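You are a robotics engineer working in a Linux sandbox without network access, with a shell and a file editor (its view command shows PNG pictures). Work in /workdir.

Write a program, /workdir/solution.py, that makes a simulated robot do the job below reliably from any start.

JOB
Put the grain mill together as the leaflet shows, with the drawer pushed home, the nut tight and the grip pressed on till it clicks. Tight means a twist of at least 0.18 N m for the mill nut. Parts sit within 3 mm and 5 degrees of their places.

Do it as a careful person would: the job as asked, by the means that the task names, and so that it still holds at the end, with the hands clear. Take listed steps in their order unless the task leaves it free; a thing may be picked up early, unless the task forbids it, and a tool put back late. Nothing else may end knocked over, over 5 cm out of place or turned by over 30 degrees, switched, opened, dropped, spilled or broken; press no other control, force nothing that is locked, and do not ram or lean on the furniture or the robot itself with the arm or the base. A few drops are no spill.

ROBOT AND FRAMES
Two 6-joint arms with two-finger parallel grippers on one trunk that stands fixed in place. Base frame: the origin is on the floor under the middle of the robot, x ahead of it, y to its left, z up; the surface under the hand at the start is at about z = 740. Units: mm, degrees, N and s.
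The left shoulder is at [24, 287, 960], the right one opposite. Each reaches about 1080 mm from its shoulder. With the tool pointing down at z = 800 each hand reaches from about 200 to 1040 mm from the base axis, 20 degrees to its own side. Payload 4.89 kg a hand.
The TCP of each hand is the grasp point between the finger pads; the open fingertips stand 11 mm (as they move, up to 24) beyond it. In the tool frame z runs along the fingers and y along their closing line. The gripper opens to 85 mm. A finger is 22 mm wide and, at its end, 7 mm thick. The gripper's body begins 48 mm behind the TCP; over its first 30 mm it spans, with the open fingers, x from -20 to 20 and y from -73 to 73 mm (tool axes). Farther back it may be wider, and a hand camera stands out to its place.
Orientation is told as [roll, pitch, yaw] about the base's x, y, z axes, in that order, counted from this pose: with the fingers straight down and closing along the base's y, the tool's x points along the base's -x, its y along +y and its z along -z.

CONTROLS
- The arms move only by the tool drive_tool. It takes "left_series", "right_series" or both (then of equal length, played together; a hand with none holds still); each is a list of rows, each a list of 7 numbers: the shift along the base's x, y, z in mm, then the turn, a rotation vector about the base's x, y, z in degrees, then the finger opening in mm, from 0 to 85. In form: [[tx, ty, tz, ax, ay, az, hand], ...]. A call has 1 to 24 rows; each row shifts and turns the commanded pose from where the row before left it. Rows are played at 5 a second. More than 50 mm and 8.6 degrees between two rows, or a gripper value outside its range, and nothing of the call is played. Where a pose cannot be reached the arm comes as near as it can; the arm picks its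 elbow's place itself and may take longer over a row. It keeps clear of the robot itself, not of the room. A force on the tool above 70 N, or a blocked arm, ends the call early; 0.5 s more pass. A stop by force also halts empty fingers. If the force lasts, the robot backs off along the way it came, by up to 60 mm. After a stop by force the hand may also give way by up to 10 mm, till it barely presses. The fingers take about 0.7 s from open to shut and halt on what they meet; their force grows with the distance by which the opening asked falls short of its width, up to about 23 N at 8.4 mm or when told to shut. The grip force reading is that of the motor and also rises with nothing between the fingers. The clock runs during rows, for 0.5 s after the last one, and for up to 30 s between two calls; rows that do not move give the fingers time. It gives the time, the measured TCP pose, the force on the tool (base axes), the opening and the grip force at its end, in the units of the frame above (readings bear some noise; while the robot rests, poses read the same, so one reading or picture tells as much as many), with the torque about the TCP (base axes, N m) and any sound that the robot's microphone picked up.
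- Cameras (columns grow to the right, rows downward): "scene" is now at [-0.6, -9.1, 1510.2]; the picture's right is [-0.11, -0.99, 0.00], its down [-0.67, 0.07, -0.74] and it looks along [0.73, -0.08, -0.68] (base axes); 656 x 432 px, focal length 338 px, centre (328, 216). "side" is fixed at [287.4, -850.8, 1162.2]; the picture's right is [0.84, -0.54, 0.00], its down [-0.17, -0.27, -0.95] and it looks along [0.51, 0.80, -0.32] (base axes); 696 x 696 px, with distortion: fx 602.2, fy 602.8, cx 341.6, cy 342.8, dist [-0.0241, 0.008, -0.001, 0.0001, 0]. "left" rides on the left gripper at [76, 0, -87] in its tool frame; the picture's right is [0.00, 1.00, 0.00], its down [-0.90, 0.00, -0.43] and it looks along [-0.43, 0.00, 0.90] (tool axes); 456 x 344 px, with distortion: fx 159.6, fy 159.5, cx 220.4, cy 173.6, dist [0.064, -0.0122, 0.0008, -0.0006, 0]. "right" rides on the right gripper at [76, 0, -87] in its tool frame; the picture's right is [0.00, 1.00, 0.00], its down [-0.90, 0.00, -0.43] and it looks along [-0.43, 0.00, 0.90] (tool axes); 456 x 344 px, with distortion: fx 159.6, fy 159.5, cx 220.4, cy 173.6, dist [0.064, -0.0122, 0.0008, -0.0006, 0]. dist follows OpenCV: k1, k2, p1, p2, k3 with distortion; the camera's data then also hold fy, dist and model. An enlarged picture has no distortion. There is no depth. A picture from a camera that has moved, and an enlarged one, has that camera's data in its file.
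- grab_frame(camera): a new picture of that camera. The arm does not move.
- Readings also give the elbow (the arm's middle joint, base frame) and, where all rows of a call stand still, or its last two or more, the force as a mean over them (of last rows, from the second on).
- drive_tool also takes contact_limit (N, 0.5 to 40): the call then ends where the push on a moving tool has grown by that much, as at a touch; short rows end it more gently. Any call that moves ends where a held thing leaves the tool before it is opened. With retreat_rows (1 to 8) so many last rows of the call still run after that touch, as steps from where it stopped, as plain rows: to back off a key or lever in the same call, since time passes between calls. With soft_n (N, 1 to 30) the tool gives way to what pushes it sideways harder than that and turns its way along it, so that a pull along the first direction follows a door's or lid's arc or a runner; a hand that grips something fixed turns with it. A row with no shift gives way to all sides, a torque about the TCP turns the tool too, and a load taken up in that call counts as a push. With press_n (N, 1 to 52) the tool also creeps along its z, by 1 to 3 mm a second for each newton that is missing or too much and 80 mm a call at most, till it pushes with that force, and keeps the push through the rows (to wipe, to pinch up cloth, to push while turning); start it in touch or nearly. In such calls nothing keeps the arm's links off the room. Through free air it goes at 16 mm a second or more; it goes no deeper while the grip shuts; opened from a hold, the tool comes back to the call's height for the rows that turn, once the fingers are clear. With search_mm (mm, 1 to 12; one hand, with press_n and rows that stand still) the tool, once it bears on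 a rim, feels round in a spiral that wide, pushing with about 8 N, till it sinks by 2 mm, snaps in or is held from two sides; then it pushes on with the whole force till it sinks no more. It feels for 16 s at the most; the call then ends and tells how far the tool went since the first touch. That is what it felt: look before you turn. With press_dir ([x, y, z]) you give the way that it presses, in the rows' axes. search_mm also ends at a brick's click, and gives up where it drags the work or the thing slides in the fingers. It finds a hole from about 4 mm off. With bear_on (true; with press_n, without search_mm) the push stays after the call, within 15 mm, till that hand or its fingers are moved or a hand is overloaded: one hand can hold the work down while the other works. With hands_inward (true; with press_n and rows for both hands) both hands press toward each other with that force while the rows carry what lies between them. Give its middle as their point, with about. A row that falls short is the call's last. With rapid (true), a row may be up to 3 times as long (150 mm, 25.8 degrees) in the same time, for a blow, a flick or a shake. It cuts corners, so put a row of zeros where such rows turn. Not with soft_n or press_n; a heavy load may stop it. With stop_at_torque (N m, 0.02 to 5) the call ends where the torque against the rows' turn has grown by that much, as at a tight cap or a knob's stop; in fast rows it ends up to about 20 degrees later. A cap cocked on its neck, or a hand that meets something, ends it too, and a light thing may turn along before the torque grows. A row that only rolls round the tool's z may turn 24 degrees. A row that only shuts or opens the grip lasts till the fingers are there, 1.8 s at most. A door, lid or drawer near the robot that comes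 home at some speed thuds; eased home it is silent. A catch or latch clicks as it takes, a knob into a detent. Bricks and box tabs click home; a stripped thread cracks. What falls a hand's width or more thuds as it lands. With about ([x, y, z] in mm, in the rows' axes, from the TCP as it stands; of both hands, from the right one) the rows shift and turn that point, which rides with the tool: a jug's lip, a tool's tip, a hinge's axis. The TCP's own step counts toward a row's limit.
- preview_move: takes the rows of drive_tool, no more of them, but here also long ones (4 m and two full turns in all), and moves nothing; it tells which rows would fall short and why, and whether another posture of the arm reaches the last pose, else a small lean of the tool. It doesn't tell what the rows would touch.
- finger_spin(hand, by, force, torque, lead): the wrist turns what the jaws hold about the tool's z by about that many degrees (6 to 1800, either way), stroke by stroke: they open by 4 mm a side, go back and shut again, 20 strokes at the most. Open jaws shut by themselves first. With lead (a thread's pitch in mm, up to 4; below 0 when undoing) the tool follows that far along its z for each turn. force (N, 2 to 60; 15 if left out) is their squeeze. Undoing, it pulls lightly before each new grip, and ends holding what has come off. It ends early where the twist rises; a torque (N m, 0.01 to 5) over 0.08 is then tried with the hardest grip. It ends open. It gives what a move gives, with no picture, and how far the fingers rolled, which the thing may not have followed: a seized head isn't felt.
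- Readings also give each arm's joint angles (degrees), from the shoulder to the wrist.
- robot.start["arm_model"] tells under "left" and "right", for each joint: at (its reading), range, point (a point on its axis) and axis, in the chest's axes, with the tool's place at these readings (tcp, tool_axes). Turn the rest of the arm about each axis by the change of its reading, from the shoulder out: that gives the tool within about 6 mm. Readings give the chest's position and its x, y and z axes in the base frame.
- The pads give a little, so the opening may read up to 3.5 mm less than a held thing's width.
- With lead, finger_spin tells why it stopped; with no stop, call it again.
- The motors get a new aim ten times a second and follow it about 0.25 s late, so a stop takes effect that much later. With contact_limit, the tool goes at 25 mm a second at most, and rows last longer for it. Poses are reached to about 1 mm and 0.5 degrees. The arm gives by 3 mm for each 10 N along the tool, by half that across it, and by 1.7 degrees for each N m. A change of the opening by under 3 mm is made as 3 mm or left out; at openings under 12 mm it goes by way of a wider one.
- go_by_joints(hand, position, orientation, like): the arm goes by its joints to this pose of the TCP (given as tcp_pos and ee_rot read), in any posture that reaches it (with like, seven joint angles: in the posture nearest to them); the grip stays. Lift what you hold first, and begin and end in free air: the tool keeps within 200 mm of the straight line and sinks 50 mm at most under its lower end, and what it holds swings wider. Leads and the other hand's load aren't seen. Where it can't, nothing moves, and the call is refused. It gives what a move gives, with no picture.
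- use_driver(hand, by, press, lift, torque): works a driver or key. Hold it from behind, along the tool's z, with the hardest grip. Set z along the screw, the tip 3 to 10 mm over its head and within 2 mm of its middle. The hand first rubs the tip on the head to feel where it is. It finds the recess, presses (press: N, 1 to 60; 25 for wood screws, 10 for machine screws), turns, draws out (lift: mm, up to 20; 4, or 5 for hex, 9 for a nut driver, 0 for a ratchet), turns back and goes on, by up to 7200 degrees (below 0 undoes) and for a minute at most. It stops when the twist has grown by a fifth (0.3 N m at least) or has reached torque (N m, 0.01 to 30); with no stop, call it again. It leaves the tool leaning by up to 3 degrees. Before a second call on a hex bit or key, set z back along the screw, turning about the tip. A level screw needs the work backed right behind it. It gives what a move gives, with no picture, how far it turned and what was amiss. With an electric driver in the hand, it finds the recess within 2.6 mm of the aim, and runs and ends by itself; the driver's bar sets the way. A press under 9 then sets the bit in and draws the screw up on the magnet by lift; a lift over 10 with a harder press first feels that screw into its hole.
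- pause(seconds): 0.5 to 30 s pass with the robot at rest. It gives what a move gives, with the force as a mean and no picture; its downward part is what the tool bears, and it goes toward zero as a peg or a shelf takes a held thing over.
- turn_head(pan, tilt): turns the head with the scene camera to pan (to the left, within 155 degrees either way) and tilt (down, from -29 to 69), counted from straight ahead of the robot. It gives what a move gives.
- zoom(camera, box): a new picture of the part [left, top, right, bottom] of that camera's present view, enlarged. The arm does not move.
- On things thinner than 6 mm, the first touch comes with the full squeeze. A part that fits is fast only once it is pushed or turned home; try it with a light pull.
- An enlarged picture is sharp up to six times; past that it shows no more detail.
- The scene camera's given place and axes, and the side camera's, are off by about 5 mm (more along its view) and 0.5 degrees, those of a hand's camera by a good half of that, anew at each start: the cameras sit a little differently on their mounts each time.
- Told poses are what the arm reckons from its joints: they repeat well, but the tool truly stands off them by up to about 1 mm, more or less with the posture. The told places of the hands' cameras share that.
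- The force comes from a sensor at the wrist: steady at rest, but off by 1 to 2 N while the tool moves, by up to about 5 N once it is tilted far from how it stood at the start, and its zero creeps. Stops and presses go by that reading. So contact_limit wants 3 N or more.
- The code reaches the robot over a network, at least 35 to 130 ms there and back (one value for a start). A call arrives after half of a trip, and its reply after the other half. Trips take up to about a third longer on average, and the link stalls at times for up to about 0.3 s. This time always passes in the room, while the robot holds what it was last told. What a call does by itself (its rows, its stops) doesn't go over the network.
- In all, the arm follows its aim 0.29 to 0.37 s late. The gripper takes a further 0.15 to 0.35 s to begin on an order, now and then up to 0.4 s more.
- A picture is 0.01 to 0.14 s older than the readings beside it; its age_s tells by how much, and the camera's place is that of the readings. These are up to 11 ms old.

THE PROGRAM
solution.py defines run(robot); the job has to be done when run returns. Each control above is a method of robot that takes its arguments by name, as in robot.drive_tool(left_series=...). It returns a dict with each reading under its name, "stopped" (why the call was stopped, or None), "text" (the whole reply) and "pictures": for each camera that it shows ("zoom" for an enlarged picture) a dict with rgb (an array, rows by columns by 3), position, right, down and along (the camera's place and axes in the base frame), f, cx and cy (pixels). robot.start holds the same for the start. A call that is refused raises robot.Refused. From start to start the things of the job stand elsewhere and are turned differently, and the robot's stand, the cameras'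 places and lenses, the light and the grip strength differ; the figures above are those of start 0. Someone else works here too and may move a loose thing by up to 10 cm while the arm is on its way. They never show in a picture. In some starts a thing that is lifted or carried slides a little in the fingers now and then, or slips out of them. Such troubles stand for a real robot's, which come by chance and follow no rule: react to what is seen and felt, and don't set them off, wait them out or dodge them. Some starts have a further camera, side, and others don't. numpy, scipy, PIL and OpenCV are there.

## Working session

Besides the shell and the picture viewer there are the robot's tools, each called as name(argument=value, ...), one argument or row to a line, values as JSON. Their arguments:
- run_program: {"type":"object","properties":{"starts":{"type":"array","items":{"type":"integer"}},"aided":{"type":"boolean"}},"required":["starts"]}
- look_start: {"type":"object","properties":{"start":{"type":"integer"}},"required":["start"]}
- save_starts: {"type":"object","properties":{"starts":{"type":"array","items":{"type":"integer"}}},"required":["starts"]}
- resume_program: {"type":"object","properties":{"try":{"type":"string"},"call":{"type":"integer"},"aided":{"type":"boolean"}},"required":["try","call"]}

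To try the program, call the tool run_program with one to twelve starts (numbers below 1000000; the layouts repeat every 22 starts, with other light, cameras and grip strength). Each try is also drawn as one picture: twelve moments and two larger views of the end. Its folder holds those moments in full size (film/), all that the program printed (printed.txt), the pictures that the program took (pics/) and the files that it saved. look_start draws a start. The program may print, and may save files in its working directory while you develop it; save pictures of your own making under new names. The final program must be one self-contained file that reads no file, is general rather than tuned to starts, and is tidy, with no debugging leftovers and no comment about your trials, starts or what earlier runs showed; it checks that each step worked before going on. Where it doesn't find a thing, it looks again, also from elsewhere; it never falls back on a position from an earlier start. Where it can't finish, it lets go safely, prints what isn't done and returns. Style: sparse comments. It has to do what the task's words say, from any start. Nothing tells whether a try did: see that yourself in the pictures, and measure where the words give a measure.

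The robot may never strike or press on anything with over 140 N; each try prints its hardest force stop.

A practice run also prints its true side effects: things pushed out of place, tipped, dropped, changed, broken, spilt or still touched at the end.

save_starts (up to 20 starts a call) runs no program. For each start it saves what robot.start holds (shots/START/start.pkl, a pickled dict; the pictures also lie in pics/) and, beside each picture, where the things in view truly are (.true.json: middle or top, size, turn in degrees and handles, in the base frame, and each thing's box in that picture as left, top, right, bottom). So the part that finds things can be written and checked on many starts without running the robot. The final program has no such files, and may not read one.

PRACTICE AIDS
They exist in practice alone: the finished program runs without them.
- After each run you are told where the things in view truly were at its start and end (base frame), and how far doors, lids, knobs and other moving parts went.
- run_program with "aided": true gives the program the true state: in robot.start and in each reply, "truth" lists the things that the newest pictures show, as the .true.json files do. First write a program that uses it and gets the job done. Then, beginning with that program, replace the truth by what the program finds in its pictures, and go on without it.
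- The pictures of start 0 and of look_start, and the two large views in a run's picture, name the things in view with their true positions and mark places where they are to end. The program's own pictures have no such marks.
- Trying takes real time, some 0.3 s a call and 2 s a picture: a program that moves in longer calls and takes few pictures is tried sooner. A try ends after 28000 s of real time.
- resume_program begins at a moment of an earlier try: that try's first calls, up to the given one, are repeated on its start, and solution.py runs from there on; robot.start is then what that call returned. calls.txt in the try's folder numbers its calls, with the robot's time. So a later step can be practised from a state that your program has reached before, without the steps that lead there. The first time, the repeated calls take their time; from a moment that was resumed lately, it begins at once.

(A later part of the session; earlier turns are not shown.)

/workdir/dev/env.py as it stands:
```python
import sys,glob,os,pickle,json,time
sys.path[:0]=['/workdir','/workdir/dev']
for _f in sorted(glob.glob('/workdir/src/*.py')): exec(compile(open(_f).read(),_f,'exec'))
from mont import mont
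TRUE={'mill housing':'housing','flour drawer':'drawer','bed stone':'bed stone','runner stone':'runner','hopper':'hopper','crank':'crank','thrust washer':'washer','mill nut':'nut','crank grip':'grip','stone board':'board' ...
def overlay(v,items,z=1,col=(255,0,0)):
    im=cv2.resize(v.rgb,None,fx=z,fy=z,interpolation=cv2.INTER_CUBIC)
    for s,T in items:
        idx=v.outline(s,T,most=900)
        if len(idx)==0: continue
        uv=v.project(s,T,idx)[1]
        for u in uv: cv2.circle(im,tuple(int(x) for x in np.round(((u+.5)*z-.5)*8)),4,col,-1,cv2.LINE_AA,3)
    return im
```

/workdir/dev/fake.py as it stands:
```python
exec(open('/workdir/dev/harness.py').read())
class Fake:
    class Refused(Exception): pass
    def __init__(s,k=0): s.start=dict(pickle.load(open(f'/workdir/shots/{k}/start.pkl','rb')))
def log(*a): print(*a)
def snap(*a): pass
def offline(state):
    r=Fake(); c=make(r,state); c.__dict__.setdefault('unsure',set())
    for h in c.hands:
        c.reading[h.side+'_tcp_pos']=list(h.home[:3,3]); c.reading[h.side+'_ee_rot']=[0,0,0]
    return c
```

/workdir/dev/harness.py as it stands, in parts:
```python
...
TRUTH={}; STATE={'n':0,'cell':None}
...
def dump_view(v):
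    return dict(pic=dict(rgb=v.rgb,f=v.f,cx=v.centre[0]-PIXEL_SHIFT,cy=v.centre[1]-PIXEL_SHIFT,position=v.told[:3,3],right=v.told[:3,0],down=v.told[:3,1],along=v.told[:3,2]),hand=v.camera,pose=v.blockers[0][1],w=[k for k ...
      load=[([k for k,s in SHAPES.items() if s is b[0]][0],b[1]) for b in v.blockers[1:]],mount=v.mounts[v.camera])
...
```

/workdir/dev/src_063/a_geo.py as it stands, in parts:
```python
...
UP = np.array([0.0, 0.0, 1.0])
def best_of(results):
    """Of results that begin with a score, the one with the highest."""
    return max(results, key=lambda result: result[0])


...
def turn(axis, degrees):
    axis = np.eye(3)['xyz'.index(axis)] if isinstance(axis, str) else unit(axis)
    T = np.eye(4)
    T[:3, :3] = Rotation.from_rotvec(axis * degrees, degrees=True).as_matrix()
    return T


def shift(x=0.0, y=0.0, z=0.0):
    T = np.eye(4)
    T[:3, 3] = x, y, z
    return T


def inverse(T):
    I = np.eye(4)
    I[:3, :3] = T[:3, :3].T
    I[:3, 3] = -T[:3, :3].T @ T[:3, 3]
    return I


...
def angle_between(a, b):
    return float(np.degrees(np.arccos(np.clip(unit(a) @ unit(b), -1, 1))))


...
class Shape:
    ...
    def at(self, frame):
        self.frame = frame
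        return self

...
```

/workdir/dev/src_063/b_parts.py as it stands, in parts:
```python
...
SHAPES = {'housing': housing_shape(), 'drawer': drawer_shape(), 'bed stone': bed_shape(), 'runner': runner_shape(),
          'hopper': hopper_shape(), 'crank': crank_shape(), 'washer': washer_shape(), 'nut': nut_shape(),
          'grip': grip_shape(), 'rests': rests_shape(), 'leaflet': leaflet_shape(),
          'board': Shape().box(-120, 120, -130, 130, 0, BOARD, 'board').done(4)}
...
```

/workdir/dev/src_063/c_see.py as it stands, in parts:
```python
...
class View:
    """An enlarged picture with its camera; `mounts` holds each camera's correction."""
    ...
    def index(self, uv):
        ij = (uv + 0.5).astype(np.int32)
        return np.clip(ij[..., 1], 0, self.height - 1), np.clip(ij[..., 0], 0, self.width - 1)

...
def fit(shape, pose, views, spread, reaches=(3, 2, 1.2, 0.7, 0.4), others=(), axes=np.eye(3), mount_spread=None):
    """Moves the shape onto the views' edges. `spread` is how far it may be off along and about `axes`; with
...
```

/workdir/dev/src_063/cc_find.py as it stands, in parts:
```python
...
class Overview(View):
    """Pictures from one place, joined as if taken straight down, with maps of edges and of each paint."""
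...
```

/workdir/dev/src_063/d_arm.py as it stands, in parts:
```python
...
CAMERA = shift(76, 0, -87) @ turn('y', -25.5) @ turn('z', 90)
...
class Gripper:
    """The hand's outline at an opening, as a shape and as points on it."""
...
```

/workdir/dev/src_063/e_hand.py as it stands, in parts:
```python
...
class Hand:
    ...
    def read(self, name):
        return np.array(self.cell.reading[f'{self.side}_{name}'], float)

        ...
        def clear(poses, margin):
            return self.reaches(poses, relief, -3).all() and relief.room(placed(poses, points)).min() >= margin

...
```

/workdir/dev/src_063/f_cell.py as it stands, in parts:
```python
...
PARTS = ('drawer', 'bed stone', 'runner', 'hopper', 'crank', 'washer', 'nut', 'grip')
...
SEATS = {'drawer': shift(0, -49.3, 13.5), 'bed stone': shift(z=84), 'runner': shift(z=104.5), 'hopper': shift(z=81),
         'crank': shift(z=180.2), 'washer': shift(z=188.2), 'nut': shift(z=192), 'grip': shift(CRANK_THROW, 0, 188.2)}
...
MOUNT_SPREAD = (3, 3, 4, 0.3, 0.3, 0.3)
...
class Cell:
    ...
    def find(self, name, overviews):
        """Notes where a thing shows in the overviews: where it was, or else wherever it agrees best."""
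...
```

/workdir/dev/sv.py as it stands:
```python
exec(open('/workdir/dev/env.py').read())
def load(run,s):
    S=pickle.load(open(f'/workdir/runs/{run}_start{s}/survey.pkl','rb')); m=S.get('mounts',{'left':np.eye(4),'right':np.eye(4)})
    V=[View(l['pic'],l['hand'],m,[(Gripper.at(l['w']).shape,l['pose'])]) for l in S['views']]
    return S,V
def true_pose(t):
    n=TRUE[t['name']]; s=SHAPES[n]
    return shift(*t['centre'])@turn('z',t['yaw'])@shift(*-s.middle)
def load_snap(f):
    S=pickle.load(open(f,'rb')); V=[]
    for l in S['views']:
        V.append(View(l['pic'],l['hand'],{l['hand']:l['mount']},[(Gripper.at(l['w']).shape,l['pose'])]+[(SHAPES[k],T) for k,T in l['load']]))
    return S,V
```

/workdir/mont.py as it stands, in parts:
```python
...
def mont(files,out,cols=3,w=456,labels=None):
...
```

run_program(
  starts=[71,73,75,77,78],
)

```text
start 71: the program ran to its end; ended at 906 s after 459 calls; force stops 0; side effects: none; picture: runs/066_start71/film.png
truly, at the start (base frame, mm): mill housing middle [884.0, -20.0, 841.0], turned -90.0 degrees; bed stone middle [829.0, 125.0, 758.0], turned -148.0 degrees; runner stone middle [780.0, 287.0, 790.0], turned -90.0 degrees; hopper middle [939.0, 296.0, 795.0], turned 65.0 degrees; crank middle [944.0, -216.0, 771.0], turned -91.0 degrees; thrust washer middle [847.0, -324.0, 758.0], turned -95.0 degrees; flour drawer middle [746.0, -209.0, 774.0], turned 20.0 degrees; crank grip middle [914.0, -365.0, 761.0], turned -128.0 degrees; mill nut middle [772.0, -318.0, 756.0], turned -95.0 degrees; crank board middle [853.0, -255.0, 748.0], turned -95.0 degrees; stone board middle [855.0, 227.0, 744.0], turned -90.0 degrees
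truly, at the end (base frame, mm): mill housing middle [655.0, -19.0, 841.0], turned -100.0 degrees; bed stone middle [656.0, -20.0, 834.0], turned -100.0 degrees; runner stone middle [655.0, -20.0, 886.0], turned -100.0 degrees; hopper middle [655.0, -20.0, 868.0], turned 43.0 degrees; crank middle [652.0, -33.0, 935.0], turned -101.0 degrees; thrust washer middle [655.0, -19.0, 929.0], turned -82.0 degrees; flour drawer middle [638.0, -17.0, 780.0], turned -100.0 degrees; crank grip middle [639.0, -104.0, 949.0], turned -105.0 degrees; mill nut middle [655.0, -19.0, 939.0], turned -149.0 degrees
truly, parts that move: light switch rocker turns from -7 (shut) to 7 (open) degrees: -7 at the start, -7 to -7 on the way, -7 at the end
Setback: the fingers did not close on the nut.

start 73: the program ran to its end; ended at 897 s after 410 calls; force stops 0; side effects: none; picture: runs/066_start73/film.png
truly, at the start (base frame, mm): mill housing middle [795.0, 75.0, 841.0], turned -93.0 degrees; bed stone middle [793.0, 221.0, 758.0], turned -106.0 degrees; runner stone middle [725.0, 384.0, 790.0], turned -90.0 degrees; hopper middle [864.0, 353.0, 795.0], turned -49.0 degrees; crank middle [890.0, -133.0, 771.0], turned -90.0 degrees; thrust washer middle [805.0, -230.0, 758.0], turned -90.0 degrees; flour drawer middle [722.0, -116.0, 774.0], turned 11.0 degrees; crank grip middle [816.0, -63.0, 761.0], turned 130.0 degrees; mill nut middle [654.0, -233.0, 748.0], turned -35.0 degrees; crank board middle [805.0, -160.0, 748.0], turned -90.0 degrees
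truly, at the end (base frame, mm): mill housing middle [623.0, 76.0, 841.0], turned -101.0 degrees; bed stone middle [624.0, 76.0, 834.0], turned -101.0 degrees; runner stone middle [623.0, 76.0, 886.0], turned -101.0 degrees; hopper middle [624.0, 76.0, 868.0], turned -71.0 degrees; crank middle [621.0, 63.0, 935.0], turned -101.0 degrees; thrust washer middle [623.0, 76.0, 929.0], turned -73.0 degrees; flour drawer middle [606.0, 79.0, 780.0], turned -101.0 degrees; crank grip middle [607.0, -7.0, 948.0], turned 143.0 degrees; mill nut middle [623.0, 76.0, 939.0], turned 152.0 degrees
truly, parts that move: light switch rocker turns from -7 (shut) to 7 (open) degrees: -7 at the start, -7 to -7 on the way, -7 at the end

start 75: the program ran to its end; ended at 1084 s after 509 calls; force stops 0; side effects: none; picture: runs/066_start75/film.png
truly, at the start (base frame, mm): mill housing middle [770.0, -21.0, 841.0], turned -78.0 degrees; bed stone middle [825.0, 134.0, 758.0], turned 161.0 degrees; runner stone middle [649.0, 295.0, 790.0], turned -94.0 degrees; hopper middle [821.0, 283.0, 795.0], turned -87.0 degrees; crank middle [840.0, -233.0, 771.0], turned -90.0 degrees; thrust washer middle [755.0, -330.0, 758.0], turned -90.0 degrees; flour drawer middle [682.0, -222.0, 774.0], turned -45.0 degrees; crank grip middle [930.0, -408.0, 753.0], turned 159.0 degrees; mill nut middle [680.0, -330.0, 756.0], turned -90.0 degrees; stone board middle [720.0, 230.0, 744.0], turned -94.0 degrees; crank board middle [755.0, -260.0, 748.0], turned -90.0 degrees
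truly, at the end (base frame, mm): mill housing middle [624.0, -19.0, 841.0], turned -74.0 degrees; bed stone middle [625.0, -19.0, 834.0], turned 105.0 degrees; runner stone middle [625.0, -20.0, 886.0], turned -134.0 degrees; hopper middle [624.0, -20.0, 868.0], turned -119.0 degrees; crank middle [628.0, -33.0, 935.0], turned -74.0 degrees; thrust washer middle [624.0, -20.0, 929.0], turned -67.0 degrees; flour drawer middle [608.0, -24.0, 780.0], turned -74.0 degrees; crank grip middle [648.0, -101.0, 948.0], turned -132.0 degrees; mill nut middle [624.0, -19.0, 939.0], turned 177.0 degrees
Setback: the crank cannot be placed from this grasp.
Setback: the crank is not where it was.

start 77: the program ran to its end; ended at 869 s after 407 calls; force stops 0; side effects: none; picture: runs/066_start77/film.png
truly, at the start (base frame, mm): mill housing middle [760.0, -27.0, 841.0], turned -90.0 degrees; bed stone middle [642.0, 132.0, 758.0], turned 49.0 degrees; runner stone middle [657.0, 287.0, 790.0], turned -97.0 degrees; hopper middle [801.0, 155.0, 795.0], turned 96.0 degrees; crank middle [843.0, -247.0, 771.0], turned -94.0 degrees; thrust washer middle [751.0, -337.0, 758.0], turned -94.0 degrees; flour drawer middle [717.0, -218.0, 774.0], turned 179.0 degrees; crank grip middle [870.0, -375.0, 761.0], turned 73.0 degrees; mill nut middle [652.0, -321.0, 756.0], turned -35.0 degrees; stone board middle [724.0, 218.0, 744.0], turned -97.0 degrees; crank board middle [756.0, -267.0, 748.0], turned -94.0 degrees
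truly, at the end (base frame, mm): mill housing middle [626.0, -25.0, 841.0], turned -97.0 degrees; bed stone middle [626.0, -25.0, 834.0], turned 83.0 degrees; runner stone middle [626.0, -25.0, 886.0], turned -97.0 degrees; hopper middle [626.0, -25.0, 868.0], turned 79.0 degrees; crank middle [625.0, -38.0, 935.0], turned -98.0 degrees; thrust washer middle [625.0, -26.0, 929.0], turned -67.0 degrees; flour drawer middle [609.0, -24.0, 780.0], turned -97.0 degrees; crank grip middle [615.0, -109.0, 948.0], turned 107.0 degrees; mill nut middle [626.0, -25.0, 939.0], turned -93.0 degrees
truly, parts that move: light switch rocker turns from -7 (shut) to 7 (open) degrees: -7 at the start, -7 to -7 on the way, -7 at the end

start 78: the program ran to its end; ended at 1035 s after 493 calls; force stops 0; side effects: none; picture: runs/066_start78/film.png
truly, at the start (base frame, mm): mill housing middle [652.0, -6.0, 841.0], turned -91.0 degrees; bed stone middle [616.0, 135.0, 758.0], turned 6.0 degrees; runner stone middle [580.0, 280.0, 790.0], turned -90.0 degrees; hopper middle [739.0, 176.0, 795.0], turned 141.0 degrees; crank middle [740.0, -233.0, 771.0], turned -90.0 degrees; thrust washer middle [655.0, -330.0, 758.0], turned -90.0 degrees; flour drawer middle [603.0, -215.0, 774.0], turned -90.0 degrees; crank grip middle [817.0, -176.0, 753.0], turned 5.0 degrees; mill nut middle [530.0, -332.0, 756.0], turned -1.0 degrees; stone board middle [655.0, 220.0, 744.0], turned -90.0 degrees; crank board middle [655.0, -260.0, 748.0], turned -90.0 degrees
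truly, at the end (base frame, mm): mill housing middle [652.0, -6.0, 841.0], turned -92.0 degrees; bed stone middle [652.0, -5.0, 834.0], turned 88.0 degrees; runner stone middle [653.0, -6.0, 886.0], turned -91.0 degrees; hopper middle [652.0, -5.0, 868.0], turned 126.0 degrees; crank middle [653.0, -19.0, 935.0], turned -91.0 degrees; thrust washer middle [652.0, -6.0, 929.0], turned -66.0 degrees; flour drawer middle [635.0, -5.0, 780.0], turned -92.0 degrees; crank grip middle [652.0, -90.0, 948.0], turned 24.0 degrees; mill nut middle [652.0, -6.0, 939.0], turned -46.0 degrees
truly, parts that move: light switch rocker turns from -7 (shut) to 7 (open) degrees: -7 at the start, -7 to -7 on the way, -7 at the end
Setback: the runner slipped out of the fingers.
```

```bash
cd /workdir; ls runs/065_start64 runs/065_start64/film; ls runs/065_start64/pics | wc -l; ls runs/065_start64/pics | sed -n '1,6p'; cat runs/065_start64/printed.txt; cat mont.py; awk '{print $4}' runs/065_start64/calls.txt | sort | uniq -c
```

```text
runs/065_start64:
calls.txt
film
film.png
pics
printed.txt
solution.py

runs/065_start64/film:
00_0s.png
01_51s.png
02_125s.png
03_196s.png
04_287s.png
05_401s.png
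06_583s.png
07_843s.png
08_1117s.png
09_1410s.png
10_1648s.png
11_1937s.png
924
000_left.json
000_left.png
000_right.json
000_right.png
000_scene.json
000_scene.png
Setback: the hopper has shifted in the fingers.
Setback: the hopper slipped out of the fingers.
Setback: the crank cannot be placed from this grasp.
Setback: the crank slipped out of the fingers.
Setback: the crank is not to be seen.
Setback: the crank is not to be seen.
Setback: the crank is not to be seen.
Setback: the crank is not to be seen.
Setback: the crank slipped out of the fingers.
Setback: the nut slipped out of the fingers.
import sys
from PIL import Image, ImageDraw
def mont(files,out,cols=3,w=456,labels=None):
    ims=[Image.open(f).convert('RGB') if isinstance(f,str) else Image.fromarray(f) for f in files]
    ims=[im.resize((w,int(im.size[1]*w/im.size[0])),Image.LANCZOS) for im in ims]
    rows=[ims[i:i+cols] for i in range(0,len(ims),cols)]
    H=sum(max(im.size[1] for im in r) for r in rows)
    M=Image.new('RGB',(w*min(cols,len(ims)),H)); y=0;k=0
    d=ImageDraw.Draw(M)
    for r in rows:
        for i,im in enumerate(r):
            M.paste(im,(i*w,y)); f=files[k]
            d.text((i*w+2,y+2),labels[k] if labels else (f.split('/')[-1][:-4] if isinstance(f,str) else str(k)),fill=(255,255,0)); k+=1
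        y+=max(im.size[1] for im in r)
    M.save(out)
if __name__=='__main__':
    mont(sys.argv[4:],sys.argv[1],int(sys.argv[2]),int(sys.argv[3]))
    505 drive_tool
      4 finger_spin
    458 zoom
```

View /workdir/runs/065_start64/film.png

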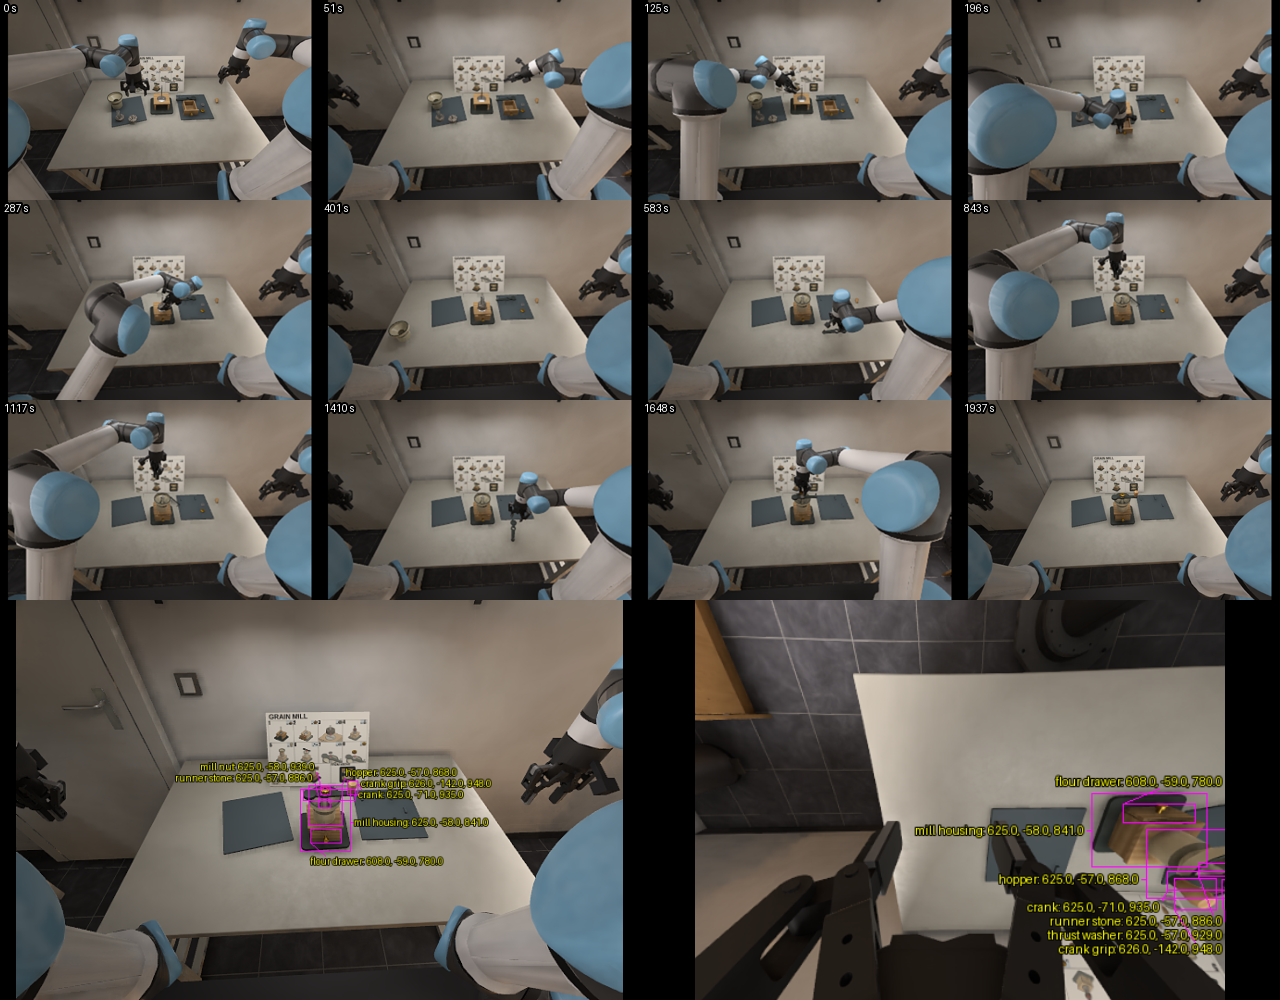

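```bash
cd /workdir; python - <<'E'
import json,glob,numpy as np
from PIL import Image
import sys; sys.path.insert(0,'.')
from mont import mont
im=Image.open('runs/065_start64/film/08_1117s.png'); print(im.size)
calls={int(l.split()[0]):l.split() for l in open('runs/065_start64/calls.txt') if l[0].isdigit()}
z=[k for k,v in calls.items() if v[3]=='zoom']; fs=sorted(glob.glob('runs/065_start64/pics/*zoom*.png')); print(len(z),len(fs),fs[:3])
sel=[(f,calls[k][1],k) for f,k in zip(fs,z) if 600<float(calls[k][1])<1400]
last=None
for f,t,k in sel:
    j=json.load(open(f[:-3]+'json')); p=np.round(j['position']).tolist()
    if p!=last: print(f.split('/')[-1],t,k,p)
    last=p
E
```

```text
(640, 400)
458 458 ['runs/065_start64/pics/003_zoom.png', 'runs/065_start64/pics/005_zoom.png', 'runs/065_start64/pics/006_zoom.png']
379_zoom.png 602.3 347 [737.0, 250.0, 1144.0]
385_zoom.png 605.4 352 [515.0, -248.0, 1161.0]
387_zoom.png 605.5 354 [515.0, -249.0, 1161.0]
390_zoom.png 626.7 358 [738.0, -249.0, 1143.0]
397_zoom.png 646.0 371 [396.0, -270.0, 910.0]
399_zoom.png 666.7 379 [481.0, -356.0, 911.0]
402_zoom.png 666.7 380 [454.0, -346.0, 955.0]
404_zoom.png 666.8 381 [454.0, -346.0, 895.0]
410_zoom.png 666.9 382 [453.0, -345.0, 876.0]
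419_zoom.png 669.5 384 [567.0, 146.0, 1162.0]
424_zoom.png 678.4 390 [742.0, 152.0, 1144.0]
430_zoom.png 681.2 395 [570.0, -146.0, 1162.0]
435_zoom.png 702.7 400 [744.0, -150.0, 1144.0]
441_zoom.png 707.1 405 [616.0, -186.0, 1162.0]
446_zoom.png 716.6 411 [790.0, -123.0, 1162.0]
452_zoom.png 721.0 416 [727.0, 50.0, 1162.0]
457_zoom.png 760.0 423 [554.0, -13.0, 1162.0]
465_zoom.png 763.0 428 [513.0, 250.0, 1162.0]
468_zoom.png 763.2 431 [513.0, 249.0, 1162.0]
470_zoom.png 770.6 434 [736.0, 250.0, 1144.0]
473_zoom.png 770.8 437 [736.0, 249.0, 1144.0]
476_zoom.png 773.7 439 [514.0, -249.0, 1162.0]
481_zoom.png 792.3 444 [738.0, -249.0, 1143.0]
483_zoom.png 792.4 446 [737.0, -249.0, 1144.0]
487_zoom.png 796.7 449 [555.0, -124.0, 1162.0]
489_zoom.png 796.8 451 [555.0, -123.0, 1162.0]
492_zoom.png 807.3 455 [728.0, -186.0, 1162.0]
498_zoom.png 811.8 460 [788.0, -14.0, 1162.0]
503_zoom.png 850.3 467 [616.0, 49.0, 1162.0]
511_zoom.png 853.4 472 [457.0, 374.0, 1162.0]
516_zoom.png 859.8 478 [682.0, 369.0, 1144.0]
522_zoom.png 862.9 483 [459.0, -373.0, 1162.0]
527_zoom.png 883.9 488 [684.0, -367.0, 1143.0]
532_zoom.png 888.3 493 [580.0, -161.0, 1162.0]
538_zoom.png 897.8 499 [765.0, -161.0, 1161.0]
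544_zoom.png 902.2 504 [764.0, 24.0, 1161.0]
549_zoom.png 941.8 511 [581.0, 24.0, 1162.0]
557_zoom.png 944.6 516 [567.0, 146.0, 1162.0]
562_zoom.png 953.5 522 [742.0, 151.0, 1144.0]
568_zoom.png 956.3 527 [569.0, -144.0, 1162.0]
570_zoom.png 956.4 529 [569.0, -145.0, 1162.0]
571_zoom.png 956.5 530 [569.0, -144.0, 1162.0]
573_zoom.png 975.9 532 [744.0, -152.0, 1143.0]
578_zoom.png 980.3 537 [617.0, -186.0, 1161.0]
580_zoom.png 980.5 539 [617.0, -187.0, 1161.0]
583_zoom.png 989.8 543 [790.0, -124.0, 1161.0]
590_zoom.png 994.2 548 [726.0, 49.0, 1163.0]
595_zoom.png 1033.1 555 [554.0, -13.0, 1161.0]
602_zoom.png 1036.1 560 [513.0, 250.0, 1162.0]
607_zoom.png 1044.0 566 [736.0, 250.0, 1144.0]
614_zoom.png 1047.0 571 [515.0, -249.0, 1162.0]
619_zoom.png 1065.5 576 [739.0, -248.0, 1143.0]
620_zoom.png 1065.6 577 [738.0, -248.0, 1143.0]
624_zoom.png 1069.9 581 [554.0, -123.0, 1162.0]
629_zoom.png 1080.5 587 [727.0, -187.0, 1161.0]
635_zoom.png 1084.9 592 [788.0, -14.0, 1162.0]
640_zoom.png 1126.6 599 [616.0, 48.0, 1163.0]
648_zoom.png 1163.5 611 [830.0, -210.0, 923.0]
651_zoom.png 1165.9 613 [862.0, -93.0, 922.0]
654_zoom.png 1181.0 621 [701.0, -138.0, 920.0]
656_zoom.png 1196.3 628 [788.0, -225.0, 920.0]
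660_zoom.png 1196.4 629 [792.0, 38.0, 916.0]
662_zoom.png 1196.5 630 [845.0, -15.0, 845.0]
671_zoom.png 1196.5 631 [846.0, -46.0, 839.0]
678_zoom.png 1199.4 633 [457.0, 374.0, 1161.0]
681_zoom.png 1199.5 636 [457.0, 374.0, 1162.0]
683_zoom.png 1205.8 639 [682.0, 368.0, 1144.0]
689_zoom.png 1208.9 644 [459.0, -373.0, 1161.0]
690_zoom.png 1208.9 645 [458.0, -373.0, 1162.0]
694_zoom.png 1231.4 650 [684.0, -366.0, 1144.0]
700_zoom.png 1235.8 655 [723.0, -36.0, 1161.0]
705_zoom.png 1276.7 662 [723.0, 150.0, 1162.0]
713_zoom.png 1310.3 672 [720.0, -25.0, 924.0]
715_zoom.png 1312.7 674 [807.0, -112.0, 924.0]
718_zoom.png 1329.2 682 [721.0, -24.0, 922.0]
720_zoom.png 1352.6 691 [807.0, -110.0, 924.0]
723_zoom.png 1352.7 692 [722.0, -83.0, 959.0]
725_zoom.png 1352.8 693 [727.0, -82.0, 899.0]
733_zoom.png 1352.8 694 [730.0, -76.0, 896.0]
743_zoom.png 1355.5 696 [567.0, 145.0, 1162.0]
748_zoom.png 1364.3 702 [742.0, 152.0, 1144.0]
750_zoom.png 1364.4 704 [741.0, 152.0, 1144.0]
754_zoom.png 1367.1 707 [569.0, -145.0, 1162.0]
759_zoom.png 1389.5 713 [744.0, -151.0, 1144.0]
```

```bash
cd /workdir; python - <<'E'
import glob,sys; sys.path.insert(0,'.')
from mont import mont
fs=sorted(glob.glob('runs/065_start64/pics/*zoom*.png'))
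pick=[f for f in fs if 441<=int(f.split('/')[-1][:3])<=460][:16]
mont(pick,'/tmp/m.png',4,340)
pick=[f for f in fs if 648<=int(f.split('/')[-1][:3])<=672]
mont(pick,'/tmp/m2.png',4,340)
E
```

```text
(no output)
```

View /tmp/m.png

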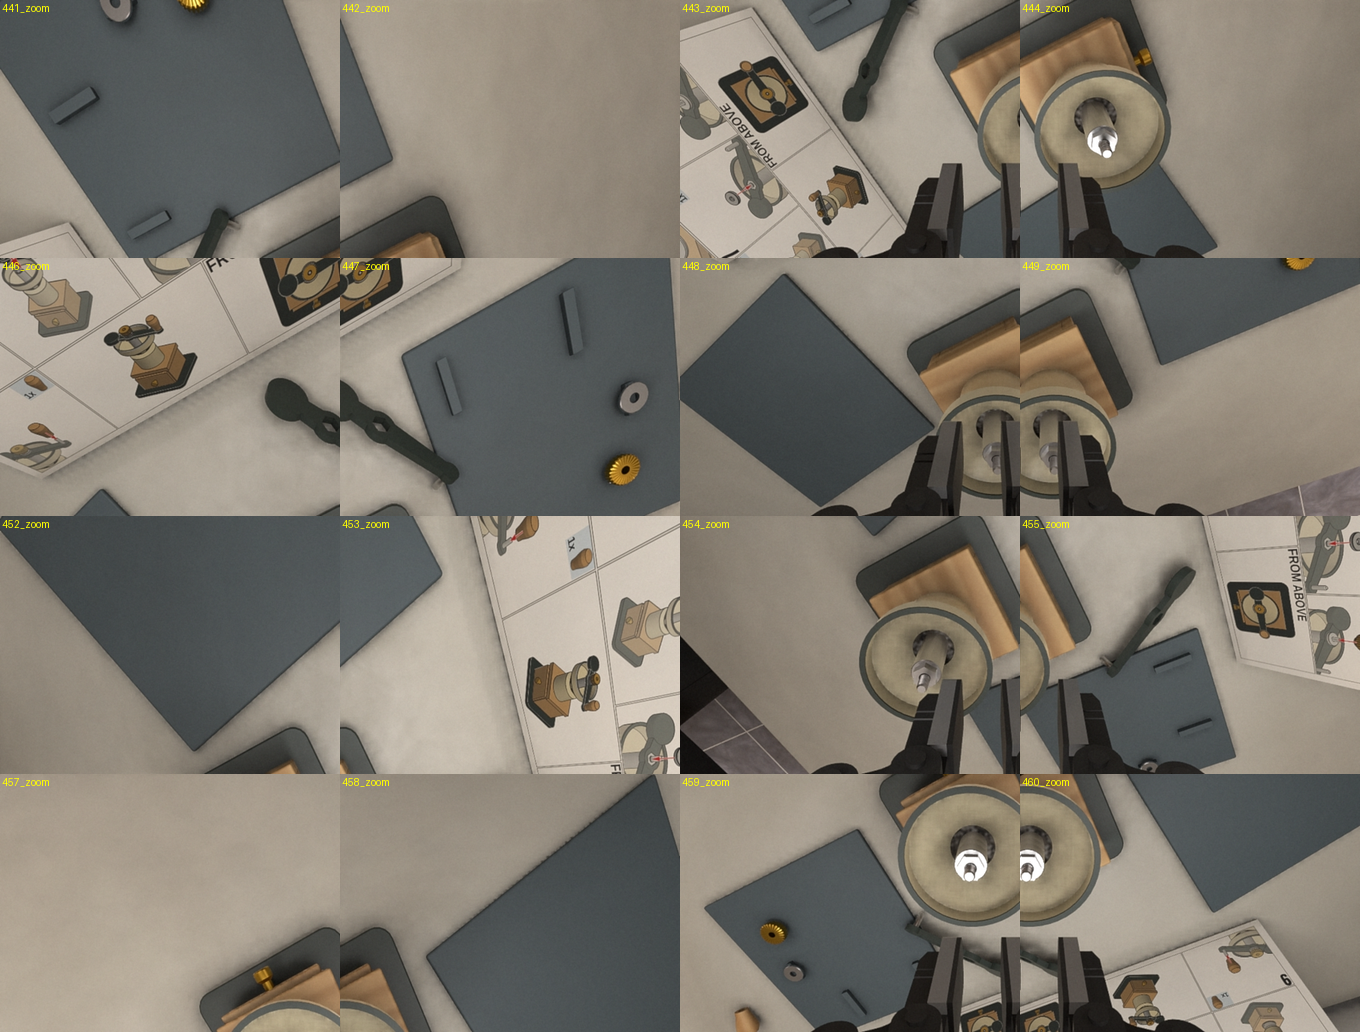

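View /tmp/m2.png

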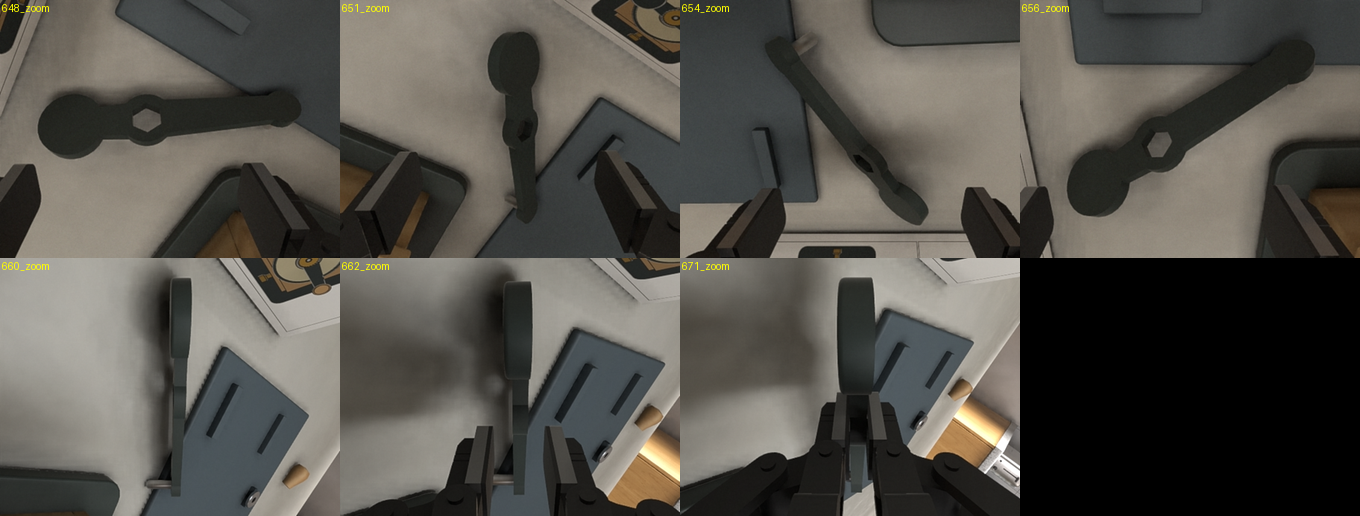

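```bash
cd /workdir; export OMP_NUM_THREADS=1; ls runs/*/snap_*circle_crank.pkl | wc -l; grep -H "rummage crank" runs/0[3-6]*/log.txt | cut -c6-110 | awk 'NR<=90'; cat runs/065_start64/pics/441_zoom.json
```

```text
32
031_start29/log.txt: 614.9 rummage crank 0.52 ERR[-0.4 -0.1  1.4] yaw0.4 t0 0
031_start29/log.txt: 614.9 rummage crank 0.53 ERR[-0.9  0.1  2.2] yaw0.2 t0 1
039_start12/log.txt: 717.1 rummage crank 0.48 ERR[ 0.3 -0.8  1.2] yaw-0.6 t3 0
039_start12/log.txt: 717.1 rummage crank 0.24 ERR[10.4 74.4 18. ] yaw-142.6 t3 25
051_start116/log.txt: 675.8 rummage crank 0.48 ERR[-1.7  1.3  2.5] yaw0.5 t9 8
051_start116/log.txt: 675.8 rummage crank 0.56 ERR[-1.9  1.8  2.2] yaw0.2 t9 9
051_start120/log.txt: 649.2 rummage crank 0.52 ERR[ 3.   0.5 -8. ] yaw0.3 t0 0
051_start120/log.txt: 649.2 rummage crank 0.4 ERR[113.7 -20.1  -1.5] yaw-145.3 t0 4
051_start120/log.txt: 747.3 rummage crank 0.49 ERR[-4.1  1.   1.6] yaw-0.2 t0 0
051_start120/log.txt: 747.3 rummage crank 0.42 ERR[116.6  -9.   -2.6] yaw-146.6 t0 2
051_start120/log.txt: 841.7 rummage crank 0.5 ERR[-0.   1.   1.1] yaw0.1 t0 0
051_start120/log.txt: 841.7 rummage crank 0.34 ERR[112.5  -0.7   2.9] yaw-130.1 t0 4
051_start120/log.txt: 939.7 rummage crank 0.49 ERR[ 2.7  0.3 -8. ] yaw-0.2 t0 0
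051_start120/log.txt: 939.7 rummage crank 0.5 ERR[-8. -1. 12.] yaw0.9 t0 4
051_start120/log.txt:1037.2 rummage crank 0.52 ERR[-4.3  1.2  2.2] yaw-0.3 t0 0
051_start120/log.txt:1037.2 rummage crank 0.53 ERR[-4.2  1.2  2.2] yaw-0.2 t0 1
051_start120/log.txt:1106.6 rummage crank 0.38 ERR[ 2.6 -2.1 -2.4] yaw0.9 t0 1
051_start120/log.txt:1106.6 rummage crank 0.0 ERR[42.8 25.8  3.3] yaw-133.7 t0 129
052_start120/log.txt: 627.6 rummage crank 0.4 ERR[117.3 -30.3   0.8] yaw-156.2 t0 0
052_start120/log.txt: 627.6 rummage crank 0.42 ERR[117.3 -26.5   3.2] yaw-153.8 t0 15
052_start120/log.txt: 682.9 rummage crank 0.35 ERR[ 1.1 -1.5 -2.6] yaw-2.1 t0 3
052_start120/log.txt: 682.9 rummage crank 0.34 ERR[-144.9  -17.7  245. ] yaw27.0 t0 71
053_start120/log.txt: 749.2 rummage crank 0.49 ERR[-1.7  0.9  1.1] yaw-0.6 t0 0
053_start120/log.txt: 749.2 rummage crank 0.5 ERR[ 0.4  0.4 -1. ] yaw-0.3 t0 2
053_start120/log.txt: 852.3 rummage crank 0.51 ERR[-4.2  0.6  1.7] yaw-0.0 t0 0
053_start120/log.txt: 852.3 rummage crank 0.51 ERR[-5.4 -0.   3.5] yaw0.1 t0 0
054_start123/log.txt: 486.1 rummage crank 0.49 ERR[-1.9  0.4 -5.7] yaw0.8 t18 0
054_start123/log.txt: 486.1 rummage crank 0.51 ERR[-2.7  0.8 -3.2] yaw0.6 t18 2
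056_start134/log.txt: 674.0 rummage crank 0.11 ERR[ 176.3  131.2 -160. ] yaw-46.5 t90 0
056_start134/log.txt: 674.0 rummage crank 0.56 ERR[-0.7 -0.3  1.3] yaw-0.5 t90 90
056_start134/log.txt: 770.1 rummage crank 0.17 ERR[ 166.8 -349.5 -167.8] yaw-45.5 t90 173
056_start134/log.txt: 770.1 rummage crank 0.38 ERR[-20.8  16.4 -50.9] yaw16.8 t90 85
056_start134/log.txt: 904.4 rummage crank 0.19 ERR[ -36.7   44.9 -168.8] yaw21.1 t90 169
056_start134/log.txt: 904.4 rummage crank 0.28 ERR[-14.  -10.5  -6.2] yaw-179.2 t90 81
056_start134/log.txt: 997.9 rummage crank 0.11 ERR[ 171.2  131.2 -159.5] yaw-46.8 t90 0
056_start134/log.txt: 997.9 rummage crank 0.56 ERR[-0.8 -0.3  1.2] yaw-0.5 t90 90
056_start134/log.txt:1094.7 rummage crank 0.17 ERR[ 166.8 -349.5 -167.5] yaw-45.7 t90 173
056_start134/log.txt:1094.7 rummage crank 0.38 ERR[-24.  13. -50.] yaw19.4 t90 86
056_start134/log.txt:1193.4 rummage crank 0.2 ERR[ -37.4   45.4 -171.2] yaw20.9 t90 171
056_start134/log.txt:1193.4 rummage crank 0.31 ERR[ 15.1  16.7 -79.3] yaw-19.5 t90 103
056_start134/log.txt:1301.2 rummage crank 0.11 ERR[ 114.3  194.9 -164.8] yaw53.7 t90 19
056_start134/log.txt:1301.2 rummage crank 0.27 ERR[  7.5  29.  -66.3] yaw-7.7 t90 92
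056_start134/log.txt:1383.0 rummage crank 0.16 ERR[ 166.9 -349.5 -167.5] yaw-45.4 t90 173
056_start134/log.txt:1383.0 rummage crank 0.49 ERR[-14.4  16.3   1. ] yaw0.5 t90 90
058_start134/log.txt: 689.4 rummage crank 0.16 ERR[ 188.6  110.6 -171.1] yaw-40.5 t90 103
058_start134/log.txt: 689.4 rummage crank 0.33 ERR[-8.5 -7.2  5.4] yaw-179.7 t90 86
058_start134/log.txt: 689.4 rummage crank 0.19 ERR[  75.6 -253.8 -169.5] yaw49.8 t90 104
058_start134/log.txt: 791.3 rummage crank 0.15 ERR[ 180.7  111.2 -167.7] yaw139.6 t90 90
058_start134/log.txt: 791.3 rummage crank 0.49 ERR[-14.6  16.2   1.3] yaw0.4 t90 90
058_start134/log.txt: 791.3 rummage crank 0.16 ERR[ 229.7  111.5 -158.2] yaw-40.7 t90 90
058_start134/log.txt:1065.8 rummage crank 0.67 ERR[-1.1  0.3 -0.2] yaw-0.4 t0 0
058_start134/log.txt:1065.8 rummage crank 0.0 ERR[ -63.2 -103.8  -30.2] yaw172.3 t0 171
058_start134/log.txt:1065.8 rummage crank 0.67 ERR[-1.1  0.3 -0.2] yaw-0.4 t0 0
060_start134/log.txt:1163.8 rummage crank 0.35 ERR[-12.3  24.5   0.1] yaw0.4 t93 90
060_start134/log.txt:1163.8 rummage crank 0.32 ERR[-28.9  -5.9  -0.8] yaw-179.2 t93 88
060_start134/log.txt:1163.8 rummage crank 0.25 ERR[-17.7   6.5  -8.8] yaw-1.4 t93 168
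062_start164/log.txt: 733.5 rummage crank 0.53 ERR[0.1 0.  0.1] yaw0.2 t4 4
062_start164/log.txt: 733.5 rummage crank 0.59 ERR[0.  0.  0.1] yaw0.2 t4 4
062_start164/log.txt: 733.5 rummage crank 0.59 ERR[-0.  -0.1  0.6] yaw0.4 t4 3
062_start164/log.txt: 885.7 rummage crank 0.69 ERR[-0.3 -0.4 -0.6] yaw-0.0 t0 0
062_start164/log.txt: 885.7 rummage crank 0.7 ERR[-0.5 -0.6 -2.2] yaw-0.0 t0 0
062_start164/log.txt: 885.7 rummage crank 0.69 ERR[-0.3 -0.4 -0.7] yaw-0.0 t0 0
{"position": [616.3, -186.5, 1161.7], "right": [-0.9061, 0.4231, -0.0003], "down": [0.3823, 0.8192, 0.4274], "along": [0.181, 0.3872, -0.9041], "f": 475.7, "cx": 419.6, "cy": 476.5, "age_s": 0.033}
```

```bash
cd /workdir; export OMP_NUM_THREADS=1; cat > dev/t_64.py <<'E'
exec(open('/workdir/dev/fake.py').read()); exec(open('/workdir/dev/sv.py').read().split('\n',1)[1])
D='/workdir/runs/065_start64/pics/'
fs=sorted(glob.glob(D+'*zoom.png')); no=[int(f.split('/')[-1][:3]) for f in fs]
mounts={'left':np.eye(4),'right':np.eye(4)}
def view(f,w=85):
    j=json.load(open(f[:-3]+'json')); j['rgb']=cv2.imread(f)[...,::-1].copy()
    v=View(j,'left',mounts); return v,j
def between(a,b): return [f for f,n in zip(fs,no) if a<=n<=b]
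def tiles(files):
    out=[]
    for i in range(0,len(files),4):
        vs=[view(f) for f in files[i:i+4]]
        R=Rotation.from_matrix([v.told[:3,:3] for v,_ in vs]).mean().as_matrix()
        out.append([v for v,_ in vs])
    return out
for f in between(441,444): v,j=view(f); print(j['position'],j['along'],j['f'],j['cx'],j['cy'],v.rgb.shape)
E
python dev/t_64.py; python - <<'E'
import pickle
S=pickle.load(open('/workdir/runs/062_start164/state_setback337.pkl','rb')); print(S['mounts'], S['extra']['lost'], S['hands'])
E
```

```text
[616.3, -186.5, 1161.7] [0.181, 0.3872, -0.9041] 475.7 419.6 476.5 (347, 456, 3)
[616.4, -186.5, 1161.7] [0.1809, 0.3872, -0.9041] 474.9 31.3 476.0 (347, 456, 3)
[616.4, -186.5, 1161.7] [0.1809, 0.3872, -0.9041] 463.5 415.3 182.9 (347, 456, 3)
[616.4, -186.5, 1161.7] [0.1809, 0.3872, -0.9041] 463.5 35.7 182.9 (347, 456, 3)
{'left': array([[ 9.99954557e-01, -9.44997567e-03,  1.25784174e-03,
         9.21985232e-01],
       [ 9.44981235e-03,  9.99955340e-01,  1.35720784e-04,
        -1.59219243e+00],
       [-1.25906812e-03, -1.23828248e-04,  9.99999200e-01,
        -5.72096652e+00],
       [ 0.00000000e+00,  0.00000000e+00,  0.00000000e+00,
         1.00000000e+00]]), 'right': array([[ 0.99999363, -0.00200342, -0.00295424,  1.24716064],
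       [ 0.00198647,  0.99998161, -0.00572927,  1.69764455],
       [ 0.00296566,  0.00572337,  0.99997922, -0.23201227],
       [ 0.        ,  0.        ,  0.        ,  1.        ]])} {'crank': [array([ 832.74076951, -239.41810252,  780.5909938 ])]} [(19.1, None, array([[-9.39693059e-01,  3.42018822e-01,  2.83895805e-04,
         1.45632535e-01],
       [ 3.41969978e-01,  9.39572259e-01, -1.61401607e-02,
        -4.79687983e+01],
       [-5.78697938e-03, -1.50697131e-02, -9.99869699e-01,
         1.01354372e+02],
       [ 0.00000000e+00,  0.00000000e+00,  0.00000000e+00,
         1.00000000e+00]]), 5.1), (0.0, None, array([[-8.98314382e-01, -4.39307336e-01,  6.35107730e-03,
         9.28306910e-01],
       [-4.39223658e-01,  8.98306660e-01,  1.13014470e-02,
         1.50272925e+00],
       [-1.06700236e-02,  7.36270901e-03, -9.99915967e-01,
         2.32487033e+01],
       [ 0.00000000e+00,  0.00000000e+00,  0.00000000e+00,
         1.00000000e+00]]), 30.8)]
```

```bash
cd /workdir; export OMP_NUM_THREADS=1; cat > dev/t_64.py <<'E'
exec(open('/workdir/dev/fake.py').read()); exec(open('/workdir/dev/sv.py').read().split('\n',1)[1])
D='/workdir/runs/065_start64/pics/'
fs=sorted(glob.glob(D+'*zoom.png')); no=[int(f.split('/')[-1][:3]) for f in fs]
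c=offline('/workdir/runs/062_start164/state_setback337.pkl'); TRUTH.clear()
mounts=c.mounts; mounts.update(left=np.eye(4),right=np.eye(4))
def view(f,hand,w=85):
    j=json.load(open(f[:-3]+'json')); j['rgb']=cv2.imread(f)[...,::-1].copy()
    v=View(j,hand,mounts); v.blockers=[(Gripper.at(w).shape,v.told@inverse(CAMERA))]; return v
def between(a,b): return [f for f,n in zip(fs,no) if a<=n<=b]
H0=shift(718,-60,841)@turn('z',-90+90)@shift(*-SHAPES['housing'].middle)
for hand,files in (('right',fs[16:21]),('left',fs[21:26])):
    V=[view(f,hand) for f in files]; res=[]
    for a in range(0,360,90):
        mounts[hand]=np.eye(4)
        P,s=fit(SHAPES['housing'],shift(718,-60,740)@turn('z',a),V,(5,5,.1,.02,.02,2),(5,4,3,2,1.2,.8,.5,.5),mount_spread=MOUNT_SPREAD); res.append((s,a,mounts[hand]))
    s,a,mounts[hand]=best_of(res); print(hand,s,a,mounts[hand][:3,3])
i0=no.index(419); rounds=[]
for r in range(5):
    F=fs[i0+32*r:i0+32*r+32]; print(F[0][-12:],F[-1][-12:])
    rounds.append([[view(f,'left' if k<2 else 'right',19 if k<2 else 14) for f in F[4*k:4*k+4]] for k in range(8)])
mill=shift(625,-58,741.5)@turn('z',-88)
c.fitted=list(PARTS[:4]); c.poses={'housing':mill}; c.lost={}; c.unsure=set()
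for n in c.fitted: c.poses[n]=mill@SEATS[n]
O=[Overview(v) for v in rounds[1][:4]]
for n in ('housing','board:1','board:2','leaflet','rests','nut','grip','washer'): c.find(n,O)
V=[view(f,'right') for f in between(648,656)]
best=(0,None)
for roll in (130,-130,110,-110,150,-150):
  for yaw in range(-160,-99,10):
    for dx in (-20,0,20):
     for dy in (-20,0,20):
      P,s=fit(SHAPES['crank'],shift(790+dx,-100+dy,760)@turn('z',yaw)@turn('x',roll),V[:2],(6,6,6,6,6,6),(5,3,2,1.2,.7))
      if s>best[0]: best=(s,P)
print(best, angle_between(best[1][:3,2],UP))
pickle.dump(dict(rounds=[[[dump_view(v) for v in g] for g in r] for r in rounds],poses=c.poses,truth=best[1]),open('/workdir/dev/case64.pkl','wb'))
mont([overlay(v,[(SHAPES['crank'],best[1])]) for v in V],'/tmp/m.png',4,340)
E
time python dev/t_64.py
```

```text
right 0.746189211423741 270 [2.65 3.56 4.15]
left 0.7448452855371456 270 [-2.39 -0.23  0.58]
419_zoom.png 460_zoom.png
465_zoom.png 506_zoom.png
511_zoom.png 552_zoom.png
557_zoom.png 598_zoom.png
602_zoom.png 643_zoom.png
still housing 0.57 
find board:1 0.79 
find board:2 0.73 
find leaflet 0.61 
find rests 0.64 
find nut 0.62 
find grip 0.73 
find washer 0.74 
(np.float64(0.24271028822980312), array([[  -0.79,   -0.61,    0.03,  817.59],
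       [  -0.61,    0.79,   -0.09, -119.96],
       [   0.03,   -0.09,   -1.  ,  765.59],
       [   0.  ,    0.  ,    0.  ,    1.  ]])) 174.6432838790735
real	0m46.202s
user	0m42.046s
sys	0m0.485s
```

View /tmp/m.png

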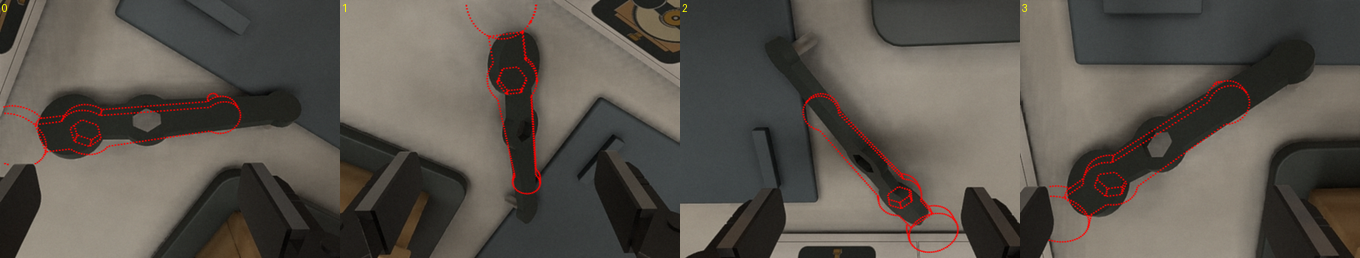

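```bash
cd /workdir; export OMP_NUM_THREADS=1; cat > /tmp/t.py <<'E'
s=open('/workdir/dev/t_64.py').read()
s=s[:s.index('for roll in')]+'''
T0=np.array([[-0.79,-0.61,0.03,817.59],[-0.61,0.79,-0.09,-119.96],[0.03,-0.09,-1,760],[0,0,0,1.]]); T0[:3,:3]=Rotation.from_matrix(T0[:3,:3]).as_matrix()
for roll in (-65,-50,-35,35,50,65):
  for dx in (34,42,50):
    for dy in (-6,0,6):
      P,s=fit(SHAPES['crank'],T0@shift(dx,dy,4)@turn('x',roll)@shift(z=-4),V,(6,6,6,6,6,6),(5,3,2,1.2,.7))
      if s>best[0]: best=(s,P)
'''+s[s.index('print(best'):]
open('/workdir/dev/t_64.py','w').write(s)
E
python /tmp/t.py; python dev/t_64.py | tail -5
```

```text
find washer 0.74 
(np.float64(0.7028433165130453), array([[  -0.83,   -0.37,   -0.42,  789.29],
       [  -0.56,    0.54,    0.63, -147.33],
       [  -0.01,    0.75,   -0.66,  762.36],
       [   0.  ,    0.  ,    0.  ,    1.  ]])) 131.0057751627176
```

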